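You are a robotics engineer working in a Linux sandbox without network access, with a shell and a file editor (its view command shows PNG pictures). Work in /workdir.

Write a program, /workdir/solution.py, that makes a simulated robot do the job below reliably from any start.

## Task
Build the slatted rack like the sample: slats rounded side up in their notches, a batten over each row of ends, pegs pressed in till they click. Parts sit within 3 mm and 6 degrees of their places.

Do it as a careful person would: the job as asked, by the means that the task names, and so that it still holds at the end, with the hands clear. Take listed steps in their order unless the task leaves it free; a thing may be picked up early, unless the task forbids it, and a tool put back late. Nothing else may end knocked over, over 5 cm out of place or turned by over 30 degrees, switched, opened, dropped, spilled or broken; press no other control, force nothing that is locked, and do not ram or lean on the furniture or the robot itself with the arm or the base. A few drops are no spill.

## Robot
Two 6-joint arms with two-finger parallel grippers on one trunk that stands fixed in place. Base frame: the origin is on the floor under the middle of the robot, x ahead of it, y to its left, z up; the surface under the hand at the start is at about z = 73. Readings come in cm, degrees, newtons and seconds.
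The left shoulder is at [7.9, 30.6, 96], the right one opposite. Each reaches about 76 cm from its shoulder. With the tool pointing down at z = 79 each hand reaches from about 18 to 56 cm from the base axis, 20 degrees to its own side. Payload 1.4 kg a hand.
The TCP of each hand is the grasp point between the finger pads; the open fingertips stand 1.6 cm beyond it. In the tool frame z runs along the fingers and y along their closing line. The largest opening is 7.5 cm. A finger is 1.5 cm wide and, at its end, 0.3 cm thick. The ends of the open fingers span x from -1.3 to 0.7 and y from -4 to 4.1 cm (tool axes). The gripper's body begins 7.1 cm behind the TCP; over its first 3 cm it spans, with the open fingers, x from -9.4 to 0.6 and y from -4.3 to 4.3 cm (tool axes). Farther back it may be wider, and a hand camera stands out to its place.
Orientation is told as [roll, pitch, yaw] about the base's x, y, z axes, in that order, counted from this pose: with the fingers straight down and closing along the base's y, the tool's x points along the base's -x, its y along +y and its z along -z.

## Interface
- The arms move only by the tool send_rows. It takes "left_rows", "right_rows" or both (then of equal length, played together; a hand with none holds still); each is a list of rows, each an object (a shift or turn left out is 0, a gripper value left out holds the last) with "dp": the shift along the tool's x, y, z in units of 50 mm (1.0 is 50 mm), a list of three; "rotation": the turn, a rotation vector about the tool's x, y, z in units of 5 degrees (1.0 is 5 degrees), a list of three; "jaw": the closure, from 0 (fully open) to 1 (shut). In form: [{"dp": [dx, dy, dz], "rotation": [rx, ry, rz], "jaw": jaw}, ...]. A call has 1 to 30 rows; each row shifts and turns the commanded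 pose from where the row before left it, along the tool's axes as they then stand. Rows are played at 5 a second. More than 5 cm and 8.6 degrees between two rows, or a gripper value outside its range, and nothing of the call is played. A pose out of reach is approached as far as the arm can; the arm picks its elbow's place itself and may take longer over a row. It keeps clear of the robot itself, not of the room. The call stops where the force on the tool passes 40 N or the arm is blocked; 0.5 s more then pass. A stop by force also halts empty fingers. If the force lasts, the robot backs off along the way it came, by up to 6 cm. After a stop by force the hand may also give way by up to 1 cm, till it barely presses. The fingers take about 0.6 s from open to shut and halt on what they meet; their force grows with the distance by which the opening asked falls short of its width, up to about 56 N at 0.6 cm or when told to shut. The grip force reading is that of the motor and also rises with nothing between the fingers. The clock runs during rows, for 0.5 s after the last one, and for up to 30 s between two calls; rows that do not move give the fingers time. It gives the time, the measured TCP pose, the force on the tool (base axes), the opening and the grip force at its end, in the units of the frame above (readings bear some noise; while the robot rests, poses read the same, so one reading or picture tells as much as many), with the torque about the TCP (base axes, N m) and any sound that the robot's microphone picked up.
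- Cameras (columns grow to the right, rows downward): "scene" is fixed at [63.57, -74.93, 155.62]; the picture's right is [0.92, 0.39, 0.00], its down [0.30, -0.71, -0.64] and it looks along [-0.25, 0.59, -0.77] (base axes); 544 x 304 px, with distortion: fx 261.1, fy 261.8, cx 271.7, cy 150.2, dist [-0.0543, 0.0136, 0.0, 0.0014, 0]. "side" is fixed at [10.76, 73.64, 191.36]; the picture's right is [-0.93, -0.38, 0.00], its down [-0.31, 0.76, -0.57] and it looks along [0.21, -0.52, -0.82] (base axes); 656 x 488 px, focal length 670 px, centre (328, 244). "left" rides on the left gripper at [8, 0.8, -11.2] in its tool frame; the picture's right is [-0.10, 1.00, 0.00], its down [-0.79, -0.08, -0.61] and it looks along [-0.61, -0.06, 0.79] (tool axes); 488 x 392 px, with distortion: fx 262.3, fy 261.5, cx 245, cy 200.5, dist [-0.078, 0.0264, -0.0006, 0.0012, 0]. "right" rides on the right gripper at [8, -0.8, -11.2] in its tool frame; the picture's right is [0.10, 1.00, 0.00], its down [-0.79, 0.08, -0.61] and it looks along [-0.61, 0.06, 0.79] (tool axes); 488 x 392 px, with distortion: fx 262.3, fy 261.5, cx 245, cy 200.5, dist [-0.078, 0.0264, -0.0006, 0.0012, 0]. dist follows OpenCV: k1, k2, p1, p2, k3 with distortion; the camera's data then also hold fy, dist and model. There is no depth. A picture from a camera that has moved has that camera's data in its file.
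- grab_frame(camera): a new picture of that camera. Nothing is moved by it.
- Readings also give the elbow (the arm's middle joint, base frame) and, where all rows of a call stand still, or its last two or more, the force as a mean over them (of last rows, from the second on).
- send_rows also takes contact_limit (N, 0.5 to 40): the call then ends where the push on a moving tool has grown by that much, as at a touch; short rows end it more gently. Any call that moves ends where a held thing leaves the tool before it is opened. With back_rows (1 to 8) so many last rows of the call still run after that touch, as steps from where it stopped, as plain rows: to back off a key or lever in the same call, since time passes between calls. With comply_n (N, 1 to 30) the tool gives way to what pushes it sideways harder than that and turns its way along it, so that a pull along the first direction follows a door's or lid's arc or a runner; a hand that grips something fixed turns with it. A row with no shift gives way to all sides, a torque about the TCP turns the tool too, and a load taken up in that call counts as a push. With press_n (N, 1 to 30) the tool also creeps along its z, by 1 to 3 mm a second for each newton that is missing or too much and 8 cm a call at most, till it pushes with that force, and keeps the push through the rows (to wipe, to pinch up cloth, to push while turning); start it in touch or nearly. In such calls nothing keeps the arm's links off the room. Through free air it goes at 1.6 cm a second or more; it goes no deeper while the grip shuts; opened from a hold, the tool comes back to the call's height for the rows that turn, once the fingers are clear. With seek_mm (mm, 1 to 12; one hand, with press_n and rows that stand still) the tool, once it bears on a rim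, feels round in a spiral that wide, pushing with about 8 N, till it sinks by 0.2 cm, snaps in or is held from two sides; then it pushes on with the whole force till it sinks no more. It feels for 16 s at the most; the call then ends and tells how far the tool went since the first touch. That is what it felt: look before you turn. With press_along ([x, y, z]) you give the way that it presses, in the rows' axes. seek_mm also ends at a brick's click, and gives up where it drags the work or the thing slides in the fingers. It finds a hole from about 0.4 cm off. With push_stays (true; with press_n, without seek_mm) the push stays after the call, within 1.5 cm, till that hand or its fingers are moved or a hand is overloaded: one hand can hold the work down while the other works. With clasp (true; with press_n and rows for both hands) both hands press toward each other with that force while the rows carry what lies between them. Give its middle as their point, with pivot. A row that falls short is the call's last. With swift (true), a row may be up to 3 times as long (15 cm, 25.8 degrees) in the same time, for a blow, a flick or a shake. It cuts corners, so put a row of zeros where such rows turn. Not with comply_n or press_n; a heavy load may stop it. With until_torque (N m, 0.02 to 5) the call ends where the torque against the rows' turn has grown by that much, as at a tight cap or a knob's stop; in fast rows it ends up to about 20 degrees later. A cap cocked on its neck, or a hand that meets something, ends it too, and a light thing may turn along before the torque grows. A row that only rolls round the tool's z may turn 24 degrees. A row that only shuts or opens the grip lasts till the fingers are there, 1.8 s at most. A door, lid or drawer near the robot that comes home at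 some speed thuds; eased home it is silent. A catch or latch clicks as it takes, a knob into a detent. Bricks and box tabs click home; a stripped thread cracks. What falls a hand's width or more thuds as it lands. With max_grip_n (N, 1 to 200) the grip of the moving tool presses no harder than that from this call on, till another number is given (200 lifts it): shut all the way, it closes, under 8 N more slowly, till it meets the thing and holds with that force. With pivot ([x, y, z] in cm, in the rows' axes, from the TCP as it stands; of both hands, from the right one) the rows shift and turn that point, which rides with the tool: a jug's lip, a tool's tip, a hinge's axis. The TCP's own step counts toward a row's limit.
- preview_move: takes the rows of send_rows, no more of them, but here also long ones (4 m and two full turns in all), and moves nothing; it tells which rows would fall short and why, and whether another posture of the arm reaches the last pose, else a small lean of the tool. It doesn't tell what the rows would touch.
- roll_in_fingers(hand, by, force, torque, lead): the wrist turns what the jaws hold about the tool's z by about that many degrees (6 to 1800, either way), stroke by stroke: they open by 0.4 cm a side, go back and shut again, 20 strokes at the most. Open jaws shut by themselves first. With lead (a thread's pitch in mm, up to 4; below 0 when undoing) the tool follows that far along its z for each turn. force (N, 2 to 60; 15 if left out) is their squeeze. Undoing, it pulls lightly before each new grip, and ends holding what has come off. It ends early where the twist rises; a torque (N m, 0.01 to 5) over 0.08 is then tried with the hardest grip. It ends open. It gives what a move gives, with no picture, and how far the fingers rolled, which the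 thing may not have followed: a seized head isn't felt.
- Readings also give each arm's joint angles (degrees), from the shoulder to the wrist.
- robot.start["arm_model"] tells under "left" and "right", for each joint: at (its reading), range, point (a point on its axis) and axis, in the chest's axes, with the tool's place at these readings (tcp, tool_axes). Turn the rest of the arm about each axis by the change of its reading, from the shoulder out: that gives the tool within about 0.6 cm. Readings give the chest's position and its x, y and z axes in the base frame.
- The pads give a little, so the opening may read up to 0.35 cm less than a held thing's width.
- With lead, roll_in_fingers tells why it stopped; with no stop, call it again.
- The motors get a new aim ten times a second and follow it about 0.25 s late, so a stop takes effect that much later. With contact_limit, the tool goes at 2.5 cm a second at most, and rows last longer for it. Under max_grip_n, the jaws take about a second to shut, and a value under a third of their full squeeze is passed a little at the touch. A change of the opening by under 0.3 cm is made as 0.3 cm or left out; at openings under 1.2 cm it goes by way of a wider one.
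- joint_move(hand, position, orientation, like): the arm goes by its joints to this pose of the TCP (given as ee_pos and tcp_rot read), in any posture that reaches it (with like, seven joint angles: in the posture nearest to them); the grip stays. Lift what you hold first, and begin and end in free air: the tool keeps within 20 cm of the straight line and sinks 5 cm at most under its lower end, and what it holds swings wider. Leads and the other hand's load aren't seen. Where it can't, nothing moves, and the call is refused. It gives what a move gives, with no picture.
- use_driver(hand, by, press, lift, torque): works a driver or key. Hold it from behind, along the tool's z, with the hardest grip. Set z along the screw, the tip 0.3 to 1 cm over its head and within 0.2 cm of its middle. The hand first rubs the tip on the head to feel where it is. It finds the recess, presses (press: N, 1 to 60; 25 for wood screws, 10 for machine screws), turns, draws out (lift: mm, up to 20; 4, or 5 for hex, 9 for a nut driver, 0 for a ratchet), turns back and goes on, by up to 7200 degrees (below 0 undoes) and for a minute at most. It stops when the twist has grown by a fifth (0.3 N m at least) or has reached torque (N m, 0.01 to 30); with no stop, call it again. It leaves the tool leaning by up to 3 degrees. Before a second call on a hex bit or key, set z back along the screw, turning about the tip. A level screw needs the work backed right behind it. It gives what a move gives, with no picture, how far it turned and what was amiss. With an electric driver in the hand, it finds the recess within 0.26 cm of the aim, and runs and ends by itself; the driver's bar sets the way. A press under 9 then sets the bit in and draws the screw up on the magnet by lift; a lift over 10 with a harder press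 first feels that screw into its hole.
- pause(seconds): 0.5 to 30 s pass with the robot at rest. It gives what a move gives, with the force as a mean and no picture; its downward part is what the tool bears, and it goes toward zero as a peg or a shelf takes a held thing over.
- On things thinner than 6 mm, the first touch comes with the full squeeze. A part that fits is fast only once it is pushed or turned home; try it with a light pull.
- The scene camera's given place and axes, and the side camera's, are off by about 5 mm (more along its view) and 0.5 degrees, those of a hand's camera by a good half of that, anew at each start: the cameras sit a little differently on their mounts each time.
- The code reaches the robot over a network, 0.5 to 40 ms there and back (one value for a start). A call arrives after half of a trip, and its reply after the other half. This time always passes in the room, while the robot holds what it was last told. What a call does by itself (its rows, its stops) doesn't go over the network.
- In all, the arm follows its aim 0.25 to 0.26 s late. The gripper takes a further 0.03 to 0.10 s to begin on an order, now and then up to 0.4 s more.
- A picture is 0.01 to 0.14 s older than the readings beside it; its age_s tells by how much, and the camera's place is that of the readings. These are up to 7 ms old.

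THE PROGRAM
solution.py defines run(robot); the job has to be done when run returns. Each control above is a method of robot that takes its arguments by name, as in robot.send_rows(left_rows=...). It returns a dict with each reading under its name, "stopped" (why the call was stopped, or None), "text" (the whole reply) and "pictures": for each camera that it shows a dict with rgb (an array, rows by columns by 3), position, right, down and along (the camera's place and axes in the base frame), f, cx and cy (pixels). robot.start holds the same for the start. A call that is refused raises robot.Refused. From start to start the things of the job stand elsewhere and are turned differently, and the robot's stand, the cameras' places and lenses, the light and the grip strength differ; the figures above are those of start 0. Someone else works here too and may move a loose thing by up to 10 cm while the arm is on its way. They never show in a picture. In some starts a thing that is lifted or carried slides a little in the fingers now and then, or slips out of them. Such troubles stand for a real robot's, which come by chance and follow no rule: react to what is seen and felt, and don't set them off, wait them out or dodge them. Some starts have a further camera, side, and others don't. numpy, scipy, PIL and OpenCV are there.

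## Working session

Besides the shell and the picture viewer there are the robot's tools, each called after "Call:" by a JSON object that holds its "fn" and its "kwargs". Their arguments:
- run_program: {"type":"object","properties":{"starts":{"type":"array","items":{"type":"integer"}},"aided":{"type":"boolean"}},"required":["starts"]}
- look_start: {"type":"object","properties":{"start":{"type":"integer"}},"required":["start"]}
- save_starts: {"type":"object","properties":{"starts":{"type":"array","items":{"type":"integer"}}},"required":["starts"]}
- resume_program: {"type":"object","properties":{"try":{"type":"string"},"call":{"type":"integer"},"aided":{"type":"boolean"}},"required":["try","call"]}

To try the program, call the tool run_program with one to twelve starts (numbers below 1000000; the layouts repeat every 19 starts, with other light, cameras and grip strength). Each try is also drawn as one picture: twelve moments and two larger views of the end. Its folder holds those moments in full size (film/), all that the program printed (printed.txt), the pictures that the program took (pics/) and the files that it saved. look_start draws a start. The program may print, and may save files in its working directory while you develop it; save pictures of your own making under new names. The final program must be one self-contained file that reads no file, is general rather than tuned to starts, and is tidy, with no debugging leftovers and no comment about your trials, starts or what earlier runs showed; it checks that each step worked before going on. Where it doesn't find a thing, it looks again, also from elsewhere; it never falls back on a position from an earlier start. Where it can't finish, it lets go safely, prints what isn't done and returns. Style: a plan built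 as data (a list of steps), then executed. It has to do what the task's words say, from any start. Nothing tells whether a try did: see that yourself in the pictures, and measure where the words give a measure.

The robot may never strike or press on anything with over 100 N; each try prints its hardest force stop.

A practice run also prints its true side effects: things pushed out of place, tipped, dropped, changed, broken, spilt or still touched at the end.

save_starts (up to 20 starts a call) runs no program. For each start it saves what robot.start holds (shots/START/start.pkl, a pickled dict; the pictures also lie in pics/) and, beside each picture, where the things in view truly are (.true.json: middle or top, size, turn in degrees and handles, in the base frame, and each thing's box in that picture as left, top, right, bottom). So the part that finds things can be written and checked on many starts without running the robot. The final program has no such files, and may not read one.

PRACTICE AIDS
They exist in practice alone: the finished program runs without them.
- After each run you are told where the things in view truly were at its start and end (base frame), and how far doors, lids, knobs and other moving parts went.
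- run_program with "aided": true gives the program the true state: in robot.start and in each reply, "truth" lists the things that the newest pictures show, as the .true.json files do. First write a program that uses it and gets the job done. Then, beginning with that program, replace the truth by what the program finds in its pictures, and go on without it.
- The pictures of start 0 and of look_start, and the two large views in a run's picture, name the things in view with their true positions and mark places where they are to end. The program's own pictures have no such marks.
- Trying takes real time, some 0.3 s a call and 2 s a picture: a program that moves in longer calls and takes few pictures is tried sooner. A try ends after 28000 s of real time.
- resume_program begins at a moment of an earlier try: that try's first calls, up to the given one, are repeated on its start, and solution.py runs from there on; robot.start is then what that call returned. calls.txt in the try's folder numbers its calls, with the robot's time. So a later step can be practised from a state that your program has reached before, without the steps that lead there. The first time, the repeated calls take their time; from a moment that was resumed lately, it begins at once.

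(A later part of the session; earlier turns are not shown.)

```bash
cd /workdir && cat src/e_bench.py
```

```text
# ---------------------------------------------------------------- the bench

class Place:
    """Where a part belongs, in the frame's axes."""

    def __init__(self, name, kind, where, rests_on=()):
        self.name, self.kind, self.pose, self.rests_on = name, kind, where, rests_on


SLAT_PLACES = [Place(f"slat {i + 1} from the right", kind, shift(0, y, NOTCH_FLOOR))
               for i, (kind, y) in enumerate(zip(PATTERN, NOTCH_Y))]
ROWS, SIDES = {"far": HOLE_X, "near": -HOLE_X}, {"right": -HOLE_Y, "left": HOLE_Y}
BATTEN_PLACES = [Place(f"{row} batten", "batten", shift(x, 0, FRAME_TOP) @ turn("z", 90), SLAT_PLACES)
                 for row, x in ROWS.items()]
PEG_PLACES = [Place(f"{row} {side} peg", "peg",
                    shift(x, y, FRAME_TOP + BATTEN_TOP + PEG_HEAD) @ turn("y", 90), [batten])
              for batten, (row, x) in zip(BATTEN_PLACES, ROWS.items()) for side, y in SIDES.items()]
PLACES = SLAT_PLACES + BATTEN_PLACES + PEG_PLACES
RACK = Place("rack", "frame", np.eye(4))

TABLE_GUESS, WORK_AREA, CHART_CELL, CLUTTER_HEIGHT = 73.0, ((12, 85), (-70, 70)), 0.5, 4.0
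FRAME_BARS = [((x, -17.6, 0), (x + 2.8, 17.6, FRAME_TOP)) for x in (-10, 7.2)]
FRAME_BARS += [((-10, y, 0), (10, y + 2.55, FRAME_TOP)) for y in (-17.6, 15.05)]
SAMPLE = [((x, -21, 0), (35, 21, top)) for x, top in ((11.5, 7), (15, 13), (19, 25))]


def skin(low, high, gap=1.6):
    """Points all over the faces of a box."""
    points = box(*(np.linspace(a, b, int((b - a) / gap) + 2) for a, b in zip(low, high)))
    return points[(np.isclose(points, low) | np.isclose(points, high)).any(1)]


HAND_BODY = np.vstack([skin((-9.4, -4.4, -13), (0.6, 4.4, -7)), skin((-9, -3.5, -27), (0, 3.5, -13), 4),
                       skin((7, -2.2, -13.1), (9.8, 2.2, -10.3)), skin((1, -1, -13), (6, 1, -11))])
ONE_FINGER = Shape(finger_solids(0, FINGER)[:len(FINGER) - 1], (1, 1, 1), gap=0.6)


def finger_points(opening):
    points = np.vstack([ONE_FINGER.points, ONE_FINGER.corners]) + (0, opening / 2, 0)
    return np.vstack([points, points * (1, -1, 1)])


def cells(points):
    """The indices of these points in the charts of the work area."""
    low, high = np.transpose(WORK_AREA)
    return tuple(((points[:, :2].clip(low, high - 1) - low) / CHART_CELL).round().astype(int).T)


class Room:
    """The obstacles on the bench as they stand now, but for those that are meant to be touched.

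    A lane of some length may be kept free for drawing the rack nearer.
    """

    def __init__(self, bench, without=(), lane=0):
        boxes = [(bench.frame.pose, *bounds) for bounds in FRAME_BARS if bench.frame not in without]
        boxes += [(bench.site, *bounds) for bounds in SAMPLE]
        boxes += [(bench.frame.pose, (-14 - lane, -20, 0), (0, 20, 4))] * (lane > 0)
        boxes += [(thing.pose, thing.shape.corners.min(0), thing.shape.corners.max(0))
                  for thing in bench.things(without) if thing.kind != "frame"]
        poses, lows, highs = map(np.array, zip(*boxes))
        self.inverses = np.array([inverse(where) for where in poses])
        self.middles, self.halves = (highs + lows)[:, None] / 2, (highs - lows)[:, None] / 2
        self.table, self.clutter = bench.table, bench.clutter

    def solid_gap(self, points):
        """How far the nearest of these points is from a known thing."""
        local = points @ self.inverses[:, :3, :3].transpose(0, 2, 1) + self.inverses[:, None, :3, 3]
        return outside(abs(local - self.middles) - self.halves)

    def clutter_gap(self, points):
        """How far the nearest of these points is from what may be some other thing."""
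        over = points[:, 2] - self.table - CLUTTER_HEIGHT
        return np.maximum(self.clutter[cells(points)], over).min()

    def gap(self, tool, opening, load=None):
        """The clearance of a hand with what it holds."""
        points = [HAND_BODY, finger_points(opening)]
        if load:
            points.append(apply(load.pose, load.shape.points[::4]))
        points = apply(tool, np.vstack(points))
        return min(self.solid_gap(points), self.clutter_gap(points), points[:, 2].min() - self.table)


class Bench:
    """All that is known of the work: the frame, the parts built into it and the loose ones."""

    def __init__(self, robot):
        self.arms = [Arm(robot, "right"), Arm(robot, "left")]
        self.frame, self.built, self.loose, self.clicked = None, {}, [], set()
        self.table, self.site, self.outline = TABLE_GUESS, None, None
        self.clutter = np.full(floor_grid(WORK_AREA, CHART_CELL, 0).shape[:2], np.inf)
        self.mirages, self.tries, self.laid_out = [], collections.Counter(), set()

    def things(self, without=()):
        built = [Thing(place.kind, self.frame.pose @ where)
                 for place, where in self.built.items() if place not in without]
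        return [thing for thing in (self.frame, *built, *self.loose) if thing and thing not in without]

    def level_frame(self):
        """Forgets the tilt that the frame seemed to have from the last hand pose."""
        self.frame.pose = self.lying("frame", *self.frame.centre[:2], heading(self.frame.pose)).pose

    def lying(self, kind, x, y, yaw):
        """A thing of this kind as it would lie on the table."""
        rest = shift(z=0.96) @ turn("y", 6) if kind == "peg" else np.eye(4)
        return Thing(kind, shift(x, y, self.table) @ turn("z", yaw) @ rest)

    def resting(self, kind, x, y, yaw, without=()):
        """A thing of this kind as it would lie on, or lean against, the known things."""
        (low, high), eye = SHAPES[kind].bounds[0], np.array([x, y, self.table + 1000])
        under = box(np.linspace(low[0], high[0], 40) * 0.97, (low[1] / 2, high[1] / 2), [-1000])
        tops = 1000 * (1 - paint(self.things(without), eye, apply(turn("z", yaw), under))[0])
        slopes = np.linspace(-0.3, 0.3, 61) * (kind != "peg")
        lifts = (tops.clip(0) - slopes[:, None] * under[:, 0]).max(1)
        best = (lifts + 0.5 * abs(slopes)).argmin()
        tilt = turn("y", -np.degrees(np.arctan(slopes[best])))
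        where = shift(z=lifts[best]) @ self.lying(kind, x, y, yaw).pose @ tilt
        return Thing(kind, where, astray=lifts[best] > 0.3 or self.is_in_frame(where[:3, 3]))

    def overstep(self, points):
        """How far the outermost of these points is beyond where the parts lay at first."""
        return (points[:, :2] @ self.outline[:, :2].T + self.outline[:, 2]).max()

    def is_in_frame(self, point):
        return (abs(apply(inverse(self.frame.pose), point)[:2]) < FRAME_HALF).all()


# ---------------------------------------------------------------- getting about

MARGIN = 1.5


def route(room, arm, start, end, opening, detours=5):
    """Joint angles that lead from start to end, with detours over whatever is in the way."""
    def gap(q):
        return min(room.gap(arm.errors.tool(q), opening, arm.load), arm.base_gap(q, opening))

    path = np.linspace(start, end, 3 + int(abs(end - start).max() / 0.04))
    gaps = np.array([gap(q) for q in path])
    if gaps.min() > min(MARGIN, gaps[0], gaps[-1]) - 0.3:
        return [end]
    tool = arm.errors.tool(path[gaps.argmin()])
    inward = np.r_[arm.chain.points[0, :2] - tool[:2, 3], 0]
    lengths = (2, 4, 6, 9, 12, 16, 20) if detours else ()
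    for length, share in itertools.product(lengths, (0, 0.5, 1, -1)):
        via = arm.joints_for(shift(*length * (share * inward / norm(inward) + (0, 0, 1))) @ tool)
        if via is not None and gap(via) > MARGIN + 1:
            return (route(room, arm, start, via, opening, detours - 1)
                    + route(room, arm, via, end, opening, detours - 1))
    raise Setback(f"no free way for the {arm.side} arm")


def go(bench, arm, target, opening=None):
    """Takes an arm to a pose in free air. High up, it renews the command, which drifts in time."""
    goal = arm.joints_for(target)
    if goal is None:
        raise Setback(f"the {arm.side} arm does not reach")
    way = route(Room(bench), arm, arm.q, goal, max(arm.opening, opening or 0))
    arm.reach(way, EASY if arm.load else BRISK, opening)
    if target[2, 3] > bench.table + 14:
        arm.go_by_joints(arm.chain.forward(arm.aim))


def travel(bench, arm, target, opening=None):
    """Takes an arm to a pose in free air, after parking the other one."""
    for other in bench.arms:
        if other is not arm and norm(other.tool[:3, 3] - other.parking[:3, 3]) > 8:
            go(bench, other, other.parking)
    go(bench, arm, target, opening)


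# ---------------------------------------------------------------- taking stock

LOOKOUTS = [[((27, 42, 95), 10, 3), ((42, 46, 97), 10, 12), ((54, 33, 96), 0, 28),
             ((40, 14, 97), -10, 12), ((27, 13, 95), -10, 3)],
            [((25, 52, 96), 35, 8), ((52, 50, 96), -10, 28), ((40, 30, 100), 0, 15),
             ((36, 2, 98), -30, 15), ((24, 22, 94), -25, 0)]]
GAUGING = [((-12, 8, 13), 0, 15), ((-10, 14, 10), -25, 45), ((-8, 16, 13), -70, 15),
           ((-9, 20, 16), -35, 8)]
FIT_FLOOR = np.r_[[0.03] * 3, np.radians([0.12] * 3)]
SURE = 0.72


def sided(arm, position, yaw, lean):
    """A pose that is given for the left hand, mirrored for the right one."""
    return hand_pose(np.multiply(position, (1, arm.sign, 1)), yaw * arm.sign, lean)


def look_around(bench, lookouts):
    sights = []
    for arm in bench.arms:
        for lookout in lookouts:
            arm.reach([arm.joints_for(sided(arm, *lookout))], BRISK, opening=0)
            sights.append(arm.look())
        arm.reach([arm.joints_for(arm.parking)], BRISK)
    return sights


def weigh(sight, seen, floor):
    """A sighting for the calibration: the thing's pose in camera axes and the weights of it."""
    spread = np.linalg.inv(seen.certainty + 1e-6 * np.eye(6)) + np.diag(floor ** 2)
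    return sight, seen.kind, inverse(sight.pose) @ seen.pose, np.linalg.cholesky(np.linalg.inv(spread)).T


def calibrate(bench, sightings):
    """Finds the errors of the arms, and the frame's pose, with which all sightings agree."""
    start = shift(*bench.frame.centre[:2], TABLE_GUESS) @ turn("z", heading(bench.frame.pose))

    def unpack(x):
        values = Errors.USUAL + x[4:].reshape(2, -1) * Errors.DOUBT
        return dict(zip(bench.arms, values)), start @ twist([*x[:3], 0, 0, x[3]])

    def misfit(x):
        values, frame = unpack(x)
        parts = [x[2:3], x[4:]]
        for sight, kind, seen, weights in sightings:
            errors, own = sight.arm.errors, values[sight.arm]
            thing = inverse(errors.tool(sight.q, sight.drive, own)) @ frame if kind == "frame" else np.eye(4)
            parts.append(weights @ untwist(inverse(errors.mount(own) @ seen) @ thing))
        return np.concatenate(parts)

    guess = [(arm.errors.values - Errors.USUAL) / Errors.DOUBT for arm in bench.arms]
    best = least_squares(misfit, np.r_[np.zeros(4), np.ravel(guess)], loss="soft_l1", f_scale=2.5, max_nfev=15)
    values, bench.frame.pose = unpack(best.x)
    bench.table = bench.frame.centre[2]
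    for arm in bench.arms:
        arm.errors.values = values[arm]


def held_things(sight):
    load = sight.arm.load
    return [Thing(load.kind, sight.tool @ load.pose)] if load else []


def fit_frame(bench, sight, guess, doubt, reach, riding=()):
    """Fits the frame from a guess of its pose, together with the parts at the riding places."""
    parts = {place: Thing(place.kind, guess @ where) for place, where in bench.built.items()}
    riders = [parts.pop(place) for place in riding if place in parts]
    others = [*parts.values(), *bench.loose, *held_things(sight)]
    return fit([sight], Thing("frame", guess), others, doubt, reach, riders)


def seek_frame(bench, sight, doubt):
    """The frame as one sight shows it: where it was, or else wherever its colour is."""
    def guesses():
        if bench.frame:
            yield bench.frame.pose
        for lift in (0, -3, 3) if doubt > 0.5 else [0]:
            for x, y, yaw, _ in spot([sight], [likeness(sight, "frame")], "frame", [],
                                     bench.table + 2.5 + lift, ((30, 75), (-30, 30)), 1):
                yield shift(z=lift) @ bench.lying("frame", x, y, yaw).pose

    fits = (fit_frame(bench, sight, guess, doubt * np.repeat([1, 3], 3), 14 * doubt + 4)
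            for guess in guesses())
    return best_of(fits, 0.6) or Thing("frame", np.eye(4))


def find_frame(bench, sights, doubt, least):
    """Looks for the frame in each sight by itself; gives the sights with what they show."""
    found = [(sight, seek_frame(bench, sight, doubt)) for sight in sights]
    found = [(sight, seen) for sight, seen in found if seen.score > least]
    if not found:
        raise Setback("the frame is not to be seen")
    bench.frame = Thing("frame", best_of(seen for _, seen in found).pose)
    return found


def anchored(bench, sights):
    """Finds the frame anew; gives the sights that show it, placed so that they agree on it."""
    found = find_frame(bench, sights, 0.4, 0.25)
    bench.level_frame()
    found = [(sight, seen) for sight, seen in found if norm(seen.centre - bench.frame.centre) < 1]
    for sight, seen in found:
        sight.pose = bench.frame.pose @ inverse(seen.pose) @ sight.pose
    return [sight for sight, _ in found]


def gauge_arms(bench, sights):
    """Calibrates both arms from these sights and from close looks at the frame and the fingers."""
    sightings = [weigh(sight, seen, FIT_FLOOR) for sight, seen in find_frame(bench, sights, 1, 0.5)]
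    calibrate(bench, sightings)
    for arm, near_frame in itertools.product(bench.arms, GAUGING):
        bench.site = bench.frame.pose
        target = shift(*bench.frame.centre) @ sided(arm, *near_frame)
        q = arm.joints_for(target)
        if q is None or arm.slack(q) < 6 or Room(bench).gap(target, FULL_OPENING) < 3:
            continue
        travel(bench, arm, target, FULL_OPENING)
        sight = arm.look()
        frame = seek_frame(bench, sight, 1)
        sight.hidden = sight.cover([])
        tips = fit([sight], Thing("fingertips", sight.tool), [], np.repeat([0.3, 0.4], 3), 14)
        sightings += [weigh(sight, seen, FIT_FLOOR * looseness)
                      for seen, looseness in ((frame, 1), (tips, 2)) if seen.score > 0.5]
        calibrate(bench, sightings)
    for arm in bench.arms:
        if sum(sight.arm is arm and kind == "frame" for sight, kind, *_ in sightings) < 3:
            raise Setback(f"the {arm.side} camera sees too little of the frame")


def best_sights(sights, thing):
    """The two sights that should show a thing best."""
    def merit(sight):
        corners = apply(inverse(sight.pose) @ thing.pose, thing.shape.corners)
        return sight.shows(corners).mean() ** 3 / norm(corners.mean(0))

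    return sorted(sights, key=merit)[-2:]


def best_fit(sights, thing, others, doubt, reach):
    """A thing as it is fitted in the better of its two best sights, if it has its hue there."""
    fits = []
    for sight in best_sights(sights, thing):
        fits.append(fit([sight], thing, others, doubt, reach))
        fits[-1].score *= min(1, 2 * presence(sight, fits[-1], others))
    return best_of(fits)


def lying_doubt(thing, slip):
    """How far a loose thing may be from where it is thought to be."""
    height, roll, tilt = (0.5, 5, 2) if thing.astray else (0.3, 0.7, 0.7)
    return slip, slip, height, roll, 6 if thing.kind == "peg" else tilt, 10 * slip


def likely_poses(bench, place):
    """The poses in which a part that was built in may be found, the likeliest first."""
    poses = [bench.built[place]]
    if place.kind == "peg":
        return poses + [shift(z=height) @ place.pose for height in (0, 0.6, 1.2, 1.7)]
    if place.kind == "batten":
        poses.append(place.pose)
        for angle, sign, end in itertools.product(np.arange(3.5, 22, 3.5), (1, -1), SIDES.values()):
            poses.append(place.pose @ shift(end) @ turn("z", sign * angle) @ shift(-end))
    return poses


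def see_built(bench, sights, place, doubt, reach, least=0.3):
    """Notes how a part lies at its place; tells whether it was seen there."""
    others = bench.things([place]) + held_things(sights[0])
    guesses = (Thing(place.kind, bench.frame.pose @ where) for where in likely_poses(bench, place))
    seen = best_of((best_fit(sights, guess, others, doubt, reach) for guess in guesses), 0.65)
    note("built", name=place.name, score=seen.score)
    if seen.score > least:
        bench.built[place] = inverse(bench.frame.pose) @ seen.pose
    return seen.score > least


CHECKS = {"batten": ((0.4, 0.4, 0.03, 0.1, 0.1, 1.5), 10), "peg": ((0.2, 0.1, 0.1, 1, 1, 1), 7)}
SLAT_CHECK = (0.05, 0.07, 0.1, 1, 0.3, 0.2), 4


def check_built_parts(bench, sights):
    """Strikes off the built-in parts that are free and gone, and notes pegs that stand in holes."""
    for place in [place for place in SLAT_PLACES + BATTEN_PLACES if place in bench.built]:
        held = any(place in other.rests_on for other in bench.built)
        if not see_built(bench, sights, place, *CHECKS.get(place.kind, SLAT_CHECK)) and not held:
            del bench.built[place]
    for place in PEG_PLACES:
        if place.rests_on[0] in bench.built and place not in bench.clicked:
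            least = 0.55 if place in bench.built else 0.68
            bench.built.setdefault(place, place.pose)
            if not see_built(bench, sights, place, *CHECKS["peg"], least):
                del bench.built[place]


def chart_colour(bench, sights):
    """Where the work area shows something coloured that is not a known part."""
    grid = floor_grid(WORK_AREA, CHART_CELL, bench.table + 1.5)
    tints = [norm(hues(sight.image) - TABLE_HUE, axis=2) - 0.45 for sight in sights]
    charts = np.array([chart(*pair, grid, bench.things()) for pair in zip(sights, tints)])
    return ((charts > 0).sum(0) > 2 * (charts < 0).sum(0)).astype(np.uint8)


def chart_clutter(bench, sights):
    """Maps how far each spot of the table is outside of the things that are no parts."""
    coloured = cv2.morphologyEx(chart_colour(bench, sights), cv2.MORPH_OPEN, np.ones((4, 4)))
    inside, outside = (cv2.distanceTransform(m, cv2.DIST_L2, 3) for m in (coloured, 1 - coloured))
    bench.clutter = (outside - inside) * CHART_CELL


def loose_guesses(bench, sights, kind, most):
    """Where things of a kind seem to lie: on the table and, once work has begun, on the frame."""
    known, maps = bench.things(), [likeness(sight, kind) for sight in sights]
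    for *where, likelihood in spot(sights, maps, kind, known, bench.table + 0.8, WORK_AREA, most):
        yield bench.lying(kind, *where), likelihood
    if bench.outline is not None:
        maps = [novelty(sight, kind, known) for sight in sights]
        region = bench.frame.centre[:2, None] + ((-30, 25), (-38, 38))
        for height in bench.table + np.array([2.2, 3.7, 5]):
            for *where, likelihood in spot(sights, maps, kind, [], height, region, most):
                guess = bench.resting(kind, *where)
                if guess.astray and abs(guess.centre[2] + 0.6 - height) < 1.1:
                    yield guess, likelihood


def list_loose_parts(bench, sights):
    """Lists as many things of each kind as are still wanted, scored by how sure they are."""
    crowded = cv2.blur(chart_colour(bench, sights).astype(np.float32), (15, 15))
    for kind in ("batten", "green slat", "pale slat", "peg"):
        wanted, found = sum(p.kind == kind and p not in bench.built for p in PLACES), []
        for guess, likelihood in loose_guesses(bench, sights, kind, 2 * wanted + 1) if wanted else ():
            behind, aside, _ = apply(inverse(bench.site), guess.centre)
            if crowded[cells(guess.centre[None])] > 0.8 or (behind > 11.5 and abs(aside) < 21):
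                continue
            guesses = [guess]
            if kind == "peg" and not guess.astray:
                guesses.append(bench.lying("standing peg", *guess.centre[:2], 0))
            seen = best_of((best_fit(sights, thing, bench.things(), lying_doubt(thing, 1), 7)
                            for thing in guesses), 0.7)
            note("spotted", kind=seen.kind, at=guess.centre, likelihood=likelihood, score=seen.score)
            misled = sum(is_same(old, seen, 2) for old in bench.mirages)
            score = likelihood * (0.5 + seen.score) * 0.75 ** misled
            found.append(Thing(seen.kind, seen.pose, score, guess.astray or seen.kind != kind))
        for thing in sorted(found, key=lambda thing: -thing.score):
            if wanted and thing.score > 0.4 and not any(is_same(thing, t, 1.2) for t in bench.loose):
                bench.loose.append(thing)
                wanted -= 1


def is_same(one, other, tolerance):
    apart = apply(inverse(one.pose), other.centre) / (1 if one.kind == "peg" else 3, 1, 1)
    return one.kind == other.kind and norm(apart) < tolerance


def mark_strays(bench):
    """Marks the loose parts that overlap others; a batten squarely on the slats counts as laid."""
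    for thing in sorted(bench.loose, key=lambda thing: -thing.centre[0]):
        resting = bench.resting(thing.kind, *thing.centre[:2], heading(thing.pose), [thing])
        if resting.astray and not thing.astray:
            thing.pose, thing.astray = resting.pose, True
        holes = apply(inverse(bench.frame.pose) @ thing.pose, BATTEN_HOLES)
        free = [place for place in BATTEN_PLACES if place not in bench.built]
        if thing.kind == "batten" and all(place in bench.built for place in SLAT_PLACES):
            if (abs(abs(holes) - (0, HOLE_Y, FRAME_TOP)) < (10.5, 2, 0.6)).all():
                bench.loose.remove(thing)
                move_holes(bench, free[0], holes[holes[:, 1].argsort()])


def take_stock(bench):
    """Looks the table over, from other places too if need be, till all parts are surely found."""
    sights = []
    for lookouts in LOOKOUTS:
        sights += look_around(bench, lookouts)
        bench.loose = []
        if bench.outline is None:
            gauge_arms(bench, sights)
        for sight in sights:
            sight.place()
        check_built_parts(bench, anchored(bench, sights))
        list_loose_parts(bench, sights)
        mark_strays(bench)
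        chart_clutter(bench, sights)
        sure = [thing for thing in bench.loose if thing.score > SURE]
        if bench.outline is None:
            corners = np.vstack([apply(t.pose, t.shape.corners) for t in (bench.frame, *sure)])
            bench.outline = ConvexHull(corners[:, :2]).equations
        if len(sure) + len(bench.built) == len(PLACES):
            return
```

```bash
cd /workdir && sed -n 1,460p src/f_steps.py
```

```text
# ---------------------------------------------------------------- taking and putting down

HOVER, SPARE = 4.5, 1.3
SLIDES = 0, -0.7, 0.7, -1.4, 1.4, -2.1, 2.1, -2.8, 2.8
TIPS, FINGER_ENDS = np.array([(0, 0, 1.6), (3, 0, 1.6), (0, 3, 1.6)]), box((-1.1, 0.6), [0], [1.6])
WRIST_AND_TIPS = np.vstack([TIPS, (0, 0, -15)])


class Grip:
    """A way to take a lying thing: where along it, and how the hand is turned and leant.

    The fingertips go to a height above the thing's origin. A grip that is askew turns the thing.
    """

    def __init__(self, width, along, yaw, lean, height, cost, skew=0):
        self.width, self.pad, self.yaw, self.lean = width, np.array([along, 0, 0]), yaw, lean
        self.height, self.cost, self.skew = height, cost, skew
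        self.opening = width + SPARE + abs(skew) / 16

    def tool(self, thing):
        tool = hand_pose((0, 0, 0), heading(thing.pose) + self.yaw + self.skew, self.lean)
        lowest, pad = apply(tool, ONE_FINGER.corners)[:, 2].min(), apply(thing.pose, self.pad)
        tool[:3, 3] = pad - apply(tool, (-0.2, 0, 0.9))
        tool[2, 3] = pad[2] + self.height - lowest
        return tool

    def load(self, thing, tool=None):
        """The thing in tool axes, once the closing fingers have squared and centred it."""
        pad = apply(thing.pose, self.pad)
        turned_thing = shift(*pad) @ turn("z", self.skew) @ shift(*-pad) @ thing.pose
        held = inverse(self.tool(thing) if tool is None else tool) @ turned_thing
        held[1, :3] = held[1, :3].round()
        rotation = squared_up(held[:3, :3])
        return Thing(thing.kind, pose(rotation, (held[0, 3], -rotation[1] @ self.pad, held[2, 3])))


def slat_grips(width, ends):
    """Grips near the end that points to the camera, so that the slat stays in view."""
    return [Grip(width, sign * along, yaw, lean, 0.1, cost + abs(lean - 22) ** 2 / 60 + abs(skew) / 2, skew)
            for sign, yaw in ((-1, 0), (1, 180)) for along, cost, skew in ends
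            for lean in (12, 22, 32, 42, 50)]


SLAT_KINDS = ("green slat", "pale slat")
GRIPS = {kind: slat_grips(WIDTH[kind], ((4, 0, 0), (5, 1, 0), (7.5, 5, 0))) for kind in SLAT_KINDS}
GRIPS["batten"] = [Grip(WIDTH["batten"], along, yaw, lean, 0.2, abs(lean - 20) / 10)
                   for along, yaw in ((-10.5, 0), (10.5, 180)) for lean in (10, 20, 30, 40)]
GRIPS["peg"] = [Grip(WIDTH["peg"], -0.45, yaw, lean, -0.85, cost)
                for yaw, lean, cost in ((180, -39, 0), (180, -30, 1), (180, -10, 3), (180, 10, 5),
                                        (0, -30, 5), (0, -10, 3), (0, 10, 3), (0, 30, 5))]
# Grips that serve only to lay a thing elsewhere.
ROUGH_GRIPS = {kind: slat_grips(WIDTH[kind], ((0, 0, 0), (7.5, 5, 25), (7.5, 5, -25)))
               for kind in SLAT_KINDS}
ROUGH_GRIPS["batten"] = [Grip(WIDTH["batten"], along, yaw, lean, 0.2, 5)
                         for along in (-5, 0, 5) for yaw in (0, 180) for lean in (0, 20, 40)]
ROUGH_GRIPS["peg"] = [Grip(WIDTH["peg"], -0.45, 180, 30, -0.85, 5)] + [
    Grip(PEG_HEAD + PEG_TIP, (PEG_TIP - PEG_HEAD) / 2, yaw, lean, -0.7, 18)
    for yaw in (90, 270) for lean in (-10, 10, 25, 38)]


def above(where, height=HOVER):
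    return shift(z=height) @ where


def cheapest(options):
    """The option with the least cost (its first entry), or None if none is possible."""
    return min((o for o in options if o and o[0] < np.inf), key=lambda o: o[0], default=None)


def strain(arm, room, tool, opening, fine=False):
    """How awkward a pose is for an arm, the more so if it failed there; infinite if impossible.

    Fine work wants a well bent elbow.
    """
    q = arm.joints_for(tool)
    if q is None:
        return np.inf
    body, fingers = apply(tool, HAND_BODY), apply(tool, finger_points(opening))
    body_gap = min(room.solid_gap(body), body[:, 2].min() - room.table)
    finger_gap = room.solid_gap(fingers)
    if body_gap < 0.4 or finger_gap < 0.05 or (hovering := arm.joints_for(above(tool))) is None:
        return np.inf
    base_gap = min(arm.base_gap(q, opening), arm.base_gap(hovering, opening))
    if base_gap < 0.3:
        return np.inf
    cramp = max(0, 9 - min(arm.slack(q), arm.slack(hovering) + 2)) ** 2 / 5
    cramp += fine * max(0, 65 - np.degrees(q[2])) ** 2 / 25
    tightness = 3 * max(0, 1 - body_gap) + 8 * max(0, 0.4 - finger_gap) + 5 * max(0, 2 - base_gap)
    clutter = 8 * np.clip(0.4 - room.clutter_gap(np.vstack([body, fingers])), 0, 2.5)
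    apart = [norm(apply(tool - old, WRIST_AND_TIPS), axis=1).max() for old in arm.tried]
    failures = 6 * np.exp(-(np.array(apart) / 3) ** 2).sum()
    return cramp + tightness + clutter + failures


def takes(room, thing, ways):
    """Those of the ways (cost, arm, grip) in which a thing can be taken, with their whole cost."""
    for cost, arm, grip in ways:
        cost += strain(arm, room, grip.tool(thing), grip.opening)
        if cost < np.inf:
            yield cost, arm, grip


def see_loose(bench, arm, thing, slip):
    """Looks at a loose thing and notes where it lies; gives the sight and what it shows."""
    sight, others = arm.look(), bench.things([thing])
    poses = [thing.pose @ shift(slide) for slide in ((0, 1.2, -1.2) if slip > 0.3 else [0])]
    if thing.astray:
        poses.append(bench.lying(thing.kind, *thing.centre[:2], heading(thing.pose)).pose)
    kinds = [thing.kind] + ["edgewise slat"] * (thing.kind == "green slat")
    doubt, reach = lying_doubt(thing, slip), 20 if slip > 0.3 else 7
    seen = best_of((best_fit([sight], Thing(kind, where), others, doubt, reach)
                    for kind in kinds for where in poses), 0.7)
    if seen.score < (0.25 if thing.kind == "peg" else 0.35):
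        bench.mirages.append(thing)
        raise Setback(f"the {thing.kind} is not where it was")
    thing.pose = seen.pose
    return sight, seen


def slat_roll(looks):
    """By how many degrees a slat is rolled off its flat side: only its rounded one has rings."""
    right, middle, left = np.max([ring_marks(*look) for look in looks], axis=0)
    note("rings", marks=np.array([right, middle, left]))
    if middle > 0.09:
        return 0
    return 180 if max(left, right) < 0.09 else 90 if right > left else -90


def look_from_aside(bench, arm, peg, grip):
    """A sight of a peg from across its axis, if the arm gets there."""
    def vantage(yaw, lean):
        return hand_pose(peg.centre + (0, 0, 5.5), heading(peg.pose) + yaw, lean)

    room, grip_yaw = Room(bench), np.radians(grip.yaw)
    best = cheapest((strain(arm, room, vantage(yaw, lean), grip.opening) + abs(lean - 25) / 8
                     + 6 * abs(np.cos(np.radians(yaw))) - np.cos(np.radians(yaw) - grip_yaw), yaw, lean)
                    for yaw in (50, 70, 90, 110, 130, -50, -70, -90, -110, -130) for lean in (10, 25))
    if best:
        travel(bench, arm, vantage(*best[1:]), grip.opening)
        return [arm.look()]
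    return []


def tilt_of(peg):
    return -np.degrees(np.arcsin(peg.pose[2, 0]))


def peg_rest(bench, peg, asides):
    """The tilt of a peg as seen from aside: on its head alone, on its tip too, or over an edge."""
    guesses = (Thing("peg", peg.pose @ turn("y", rest - tilt_of(peg))) for rest in PEG_RESTS)
    fits = [fit(asides, guess, bench.things([peg]), (0.4, 0.4, 0.4, 0.7, 6, 0.7), 10)
            for guess in guesses if asides]
    seen = best_of([Thing("peg", peg.pose, 0.3), *fits])
    note("rest", top=tilt_of(peg), aside=[(round(tilt_of(f), 1), round(f.score, 2)) for f in fits], at=peg.centre)
    tilt = 1.15 * tilt_of(seen)
    return tilt if tilt > PEG_RESTS[1] + 5 else min(PEG_RESTS, key=lambda rest: abs(rest - tilt))


def rest_peg(peg, tilt, sight, floor):
    """Corrects what one sight tells badly, a peg's tilt and distance, by how it rests on a floor."""
    height = floor - apply(turn("y", tilt), peg.shape.solids[0])[:, 2].min()
    ray = peg.centre - sight.pose[:3, 3]
    lifted = shift(*ray / ray[2] * (height - peg.centre[2])) @ peg.pose
    peg.pose = lifted @ turn("y", tilt - tilt_of(peg))


def pick(bench, arm, thing, grip):
    """Takes a loose thing. A slat that is found off its flat side is rolled over instead."""
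    is_peg = thing.kind == "peg"
    arm.tried.append(grip.tool(thing))
    asides = look_from_aside(bench, arm, thing, grip) if is_peg else []
    travel(bench, arm, above(grip.tool(thing)), grip.opening)
    looks = [see_loose(bench, arm, thing, 0.7)]
    if Room(bench, [thing]).solid_gap(apply(grip.tool(thing), HAND_BODY)) < 0.1:
        raise Setback(f"the hand has no room at the {thing.kind}")
    arm.move([above(grip.tool(thing), 2.4)], EASY)
    looks.append(see_loose(bench, arm, thing, 0.3))
    roll = slat_roll(looks) if thing.kind in SLAT_KINDS else 0
    tool = grip.tool(thing)
    arm.settle(above(tool, 0.5), TIPS, 0.2)
    arm.move([above(tool, -0.7 if is_peg else -0.4 * thing.astray)], touching=True)
    if is_peg and not thing.astray:
        floor = apply(arm.tool, FINGER_ENDS)[:, 2].min()
        rest_peg(thing, peg_rest(bench, thing, asides), looks[1][0], floor)
    for opening in np.arange(grip.opening - 0.4, grip.width, -0.4) if grip.skew else ():
        arm.grip(opening)
    arm.grip(0)
    if not -0.5 < arm.opening - (SLAT_TOP if abs(roll) == 90 else grip.width) < 0.2:
        arm.grip(grip.opening)
        raise Setback(f"the fingers missed the {thing.kind}")
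    bench.loose.remove(thing)
    arm.load = grip.load(thing, arm.tool)
    arm.move([above(tool, 1), above(tool)], 0.3, touching=thing.astray)
    if roll:
        roll_over(bench, arm, roll)
        raise Setback(f"a {thing.kind} lay off its flat side")
    see_load(bench, arm, arm.look(), settled=False)


def see_load(bench, arm, sight, settled=True):
    """Notes how the load lies in the fingers, seeking along it if it seems to have slid.

    Tells whether it was seen, as far as it should be in view.
    """
    def slid_by(length):
        guess = Thing(held.kind, held.pose @ shift(length))
        slid = fit([sight], guess, others, (0.3, 0.1, 0.05, 0.5, 0.15, 0.5), 10)
        slid.score *= 0.75 if length else 1
        return slid

    held, others = Thing(arm.load.kind, sight.tool @ arm.load.pose), bench.things()
    seen = fit([sight], held, others, (0.1, 0.03, 0.1, 0.3, 0.5, 0.1), 4) if settled else held
    if settled and seen.certainty is None:
        return True
    if seen.score < 0.6:
        slid = best_of(map(slid_by, SLIDES), 0.6)
        seen = slid if slid.score > seen.score + 0.1 else seen
    if held.kind == "peg":
        camera = sight.pose[:3, 3]
        ray = seen.centre - camera
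        seen.pose[:3, 3] = camera + ray * norm(held.centre - camera) / norm(ray)
    if seen.score > 0.2:
        arm.load.pose = inverse(sight.tool) @ seen.pose
    return seen.score > 0.2


def open_up(arm, spare=SPARE):
    arm.load = None
    arm.grip(arm.opening + 0.1 + spare)


def lift_off(arm):
    arm.move([above(arm.tool, 1.8), above(arm.tool)], 0.3, touching=True)


def laying(bench, load, spot):
    """The tool's pose when it lays its load down as the thing at a spot lies."""
    tool = spot.pose @ inverse(load.pose)
    points = apply(tool, np.vstack([apply(load.pose, load.shape.corners), FINGER_ENDS]))
    return above(tool, bench.table - points[:, 2].min())


def put_down(bench, arm, tool):
    """Lays the load on the table, and lets go of it even if it meets the table early."""
    travel(bench, arm, above(tool))
    try:
        arm.move([above(tool, 0.6)], 0.3, touching=True)
        arm.move([above(tool, -0.1)], touching=True)
        bench.loose.append(Thing(arm.load.kind, arm.tool @ arm.load.pose, 1.0))
    finally:
        open_up(arm)
    lift_off(arm)


def free_spots(bench, room, kind, near):
    """A thing of this kind laid in turn at each free spot of the table, the nearest first."""
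    spots = floor_grid(WORK_AREA, 4, 1).reshape(-1, 3)
    spots = spots[(spots @ bench.outline.T).max(1) < -3, :2]
    spots = spots[norm(spots - near[:2], axis=1).argsort()]
    for (x, y), yaw in itertools.product(spots, range(0, 360, 30)):
        thing = bench.lying(kind, x, y, yaw)
        points = apply(thing.pose, thing.shape.points[::4])
        if bench.overstep(points) < 0 and not bench.is_in_frame(thing.centre):
            if min(room.solid_gap(points), room.clutter_gap(points)) > 2:
                yield thing


def lay_aside(bench, arm):
    """Puts what an arm holds on a free spot of the table nearby, flat if the hand can do that."""
    room, options = Room(bench), []
    for flat in free_spots(bench, room, arm.load.kind, arm.tool[:3, 3]):
        aslant = Thing(flat.kind, hand_pose(flat.centre, heading(flat.pose), 15) @ arm.load.pose)
        for cost, spot in ((20, aslant), (0, flat)):
            tool = laying(bench, arm.load, spot)
            options.append((cost + strain(arm, room, tool, arm.opening + SPARE, fine=True), tool))
        if options[-1][0] < 5:
            break
    best = cheapest(options)
    if not best:
        raise Setback(f"there is no room to put the {arm.load.kind} down")
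    put_down(bench, arm, best[1])


def roll_over(bench, arm, roll):
    """Lets a slat go just over the table, with the hand rolled so that it tips toward its flat side."""
    def tools():
        for spot in free_spots(bench, room, arm.load.kind, arm.tool[:3, 3]):
            for angle in (80, -80) if roll == 180 else [-np.sign(roll) * 55]:
                tool = spot.pose @ turn("x", angle) @ inverse(arm.load.pose)
                tool = above(tool, bench.table - min(apply(tool, held)[:, 2].min(),
                                                     apply(tool, HAND_BODY)[:, 2].min() - 1))
                if max(strain(arm, room, tool @ shift(z=-back), opening) for back in (0, 3)) < 6:
                    yield tool

    room, opening = Room(bench), arm.opening + SPARE
    held = np.vstack([apply(arm.load.pose, arm.load.shape.corners), finger_points(opening)])
    tool = next(tools(), None)
    if tool is None:
        raise Setback(f"there is no room to roll the {arm.load.kind} over")
    travel(bench, arm, above(tool))
    arm.move([above(tool, 0.6)], 0.3, touching=True)
    arm.move([tool], touching=True)
    open_up(arm)
    arm.move([tool @ shift(z=-3)], 0.3, touching=True)
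    lift_off(arm)


def any_ways(bench, room, thing):
    """The ways (cost, arm, grip) to take a thing only to lay it elsewhere, the cheapest first."""
    ways = [(grip.cost / 3, arm, grip) for arm in bench.arms
            for grip in GRIPS[thing.kind] + ROUGH_GRIPS[thing.kind]]
    return sorted(takes(room, thing, ways), key=lambda way: way[0])


def topple(bench, peg):
    """Pushes over a peg that stands on its head, with the side of the shut fingers."""
    def stroke(yaw, side):
        return [hand_pose(peg.centre + (0, 0, 4.4), yaw, 15) @ shift(y=side * y) for y in (-2, 3)]

    def cost(arm, yaw, side):
        start, end = stroke(yaw, side)
        landing = (peg.centre + end[:3, 3] - start[:3, 3] + (0, 0, 1))[None]
        space = min(room.solid_gap(landing), room.clutter_gap(landing), -bench.overstep(landing), 6)
        return strain(arm, room, start, 0) + strain(arm, room, end, 0) - space

    room = Room(bench, [peg])
    ways = itertools.product(bench.arms, range(-90, 91, 30), (1, -1))
    best = cheapest((cost(*way), *way) for way in ways)
    if best:
        _, arm, yaw, side = best
        travel(bench, arm, above(stroke(yaw, side)[0]), 0)
        see_loose(bench, arm, peg, 0.7)
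        start, end = stroke(yaw, side)
        arm.move([start, end, above(end)], 0.3, touching=True)
        raise Setback("a peg stood on its head")


def put_right(bench, _):
    """Takes the topmost of the parts that are astray and lays it on the table."""
    thing = max((thing for thing in bench.loose if thing.astray), key=lambda t: t.centre[2])
    if thing.kind == "standing peg":
        topple(bench, thing)
    else:
        for _, arm, grip in any_ways(bench, Room(bench, [thing]), thing):
            note("stray", kind=thing.kind, at=thing.centre, yaw=grip.yaw, lean=grip.lean)
            pick(bench, arm, thing, grip)
            return lay_aside(bench, arm)
    bench.mirages.append(thing)
    raise Setback(f"a {thing.kind} lies where the fingers cannot take it")


def handier_spot(bench, thing, wanted, lane):
    """The cheapest way (cost, arm, grip, thing, spot) to lay a thing where a wanted way takes it.

    If there is none, it is the way to bring the thing between the two arms.
    """
    room, later = Room(bench, [thing]), Room(bench, [thing], lane)
    ways = any_ways(bench, room, thing)[:6]
    front, options = apply(bench.frame.pose, (-FRAME_HALF[0] - 5, 0, 0)), []
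    for spot in itertools.islice(free_spots(bench, room, thing.kind, front), 600 * bool(ways)):
        then = cheapest(takes(later, spot, wanted))
        if then or not options:
            first = cheapest(
                (cost + strain(arm, room, laying(bench, grip.load(thing), spot), grip.opening),
                 arm, grip) for cost, arm, grip in ways)
            if first:
                options.append((first[0] + (then[0] if then else 100), *first[1:], thing, spot))
        if sum(option[0] < ways[0][0] + wanted[0][0] + 10 for option in options) > 8:
            break
    return cheapest(options)


def best_seat(bench, arm, room, seats, load):
    """The seat (of the pairs of cost and pose) to which an arm best brings a load."""
    def effort(seat):
        tool = bench.frame.pose @ seat @ inverse(load.pose)
        return strain(arm, room, tool, WIDTH[load.kind], fine=load.kind == "peg")

    return cheapest((cost + effort(seat), seat) for cost, seat in seats)


def seating_ways(bench, kind, seats):
    """The ways (cost, arm, grip) to bring a part to a seat, however it rests; the cheapest first."""
    room, rests = Room(bench, bench.loose), PEG_RESTS if kind == "peg" else [0]
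    ways = []
    for arm, grip in itertools.product(bench.arms, GRIPS[kind]):
        loads = (grip.load(Thing(kind, turn("y", rest))) for rest in rests)
        options = [best_seat(bench, arm, room, seats, load) for load in loads]
        if all(options):
            ways.append((grip.cost + max(cost for cost, _ in options), arm, grip))
    return sorted(ways, key=lambda way: way[0])


def is_in_lane(bench, thing):
    """Whether a thing lies where the rack will be drawn to."""
    ahead, aside, _ = apply(inverse(bench.frame.pose), thing.centre)
    return ahead < 0 and abs(aside) < FRAME_HALF[1] + 4 and thing.centre[0] > 28


def make_handy(bench, parts, wanted, lane=0):
    """The best way (arm, grip, thing) to take one of these parts; it is laid anew if that pays."""
    for relays in range(4):
        way = cheapest((cost + 2 * rank + 20 * (thing.score < SURE), arm, grip, thing)
                       for rank, thing in enumerate(parts)
                       for cost, arm, grip in takes(Room(bench, [thing], lane), thing, wanted))
        relay = None
        if wanted and (not way or way[0] > wanted[0][0] + 10 + 10 * relays):
            relay = cheapest(handier_spot(bench, thing, wanted[:5], lane) for thing in parts[-2:])
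        if way and not (relay and relay[0] + 8 < way[0]):
            note("fetch", side=way[1].side, cost=way[0], least=wanted[0][0], along=way[2].pad[0], yaw=way[2].yaw, lean=way[2].lean, at=way[3].centre, lane=lane)
            return way[1:]
        if not relay:
            break
        _, arm, grip, thing, spot = relay
        note("relay", side=arm.side, cost=relay[0], direct=way and way[0], yaw=grip.yaw, lean=grip.lean, skew=grip.skew, at=thing.centre, to=spot.centre, heading=heading(spot.pose))
        pick(bench, arm, thing, grip)
        put_down(bench, arm, laying(bench, arm.load, spot))
        parts = [bench.loose[-1]]
    raise Setback("no part can be brought to its place")


def loose_parts(bench, kind):
    """The loose parts of a kind, from right to left."""
    return sorted((thing for thing in bench.loose if thing.kind == kind), key=lambda t: t.centre[1])


def fetch(bench, kind, seats):
    """Takes a part so that one of the seats is in reach; gives the arm and the seat."""
    parts = loose_parts(bench, kind)
    if kind == "peg" and drawn_by(bench) < LEEWAY:
        parts = [peg for peg in parts if is_in_lane(bench, peg)] or parts
    arm, grip, thing = make_handy(bench, parts, seating_ways(bench, kind, seats))
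    pick(bench, arm, thing, grip)
    seat = best_seat(bench, arm, Room(bench), seats, arm.load)
    if not seat:
        raise Setback(f"the {kind} lies badly in the fingers")
    arm.tried.append(holding_at(bench, arm, seat[1]))
    return arm, seat[1]


# ---------------------------------------------------------------- working by eye

FRAME_SLIPS = [shift(x, y) for x, y in ((0, 0), (1, 0), (-1, 0), (0, 1), (0, -1), (2, 0), (-2, 0))]
FRAME_SLIPS += [shift(x) @ turn("z", yaw) for x in (0, 1.5, -1.5) for yaw in (4, -4)]


def see_frame(bench, sight, moved=None):
    """Fits the frame, together with the battens on it unless they have just been moved."""
    def slipped(slip):
        seen = fit_frame(bench, sight, bench.frame.pose @ slip,
                         (0.5, 0.5, 0.4, 1.2, 1.2, 1.2), 10, riding)
        seen.score *= 1 if slip is FRAME_SLIPS[0] else 0.75
        return seen

    riding = [place for place in BATTEN_PLACES if place is not moved]
    seen = best_of(map(slipped, FRAME_SLIPS), 0.42)
    if seen.score < 0.25:
        raise Setback("the frame is not where it was")
    bench.frame.pose = seen.pose
```

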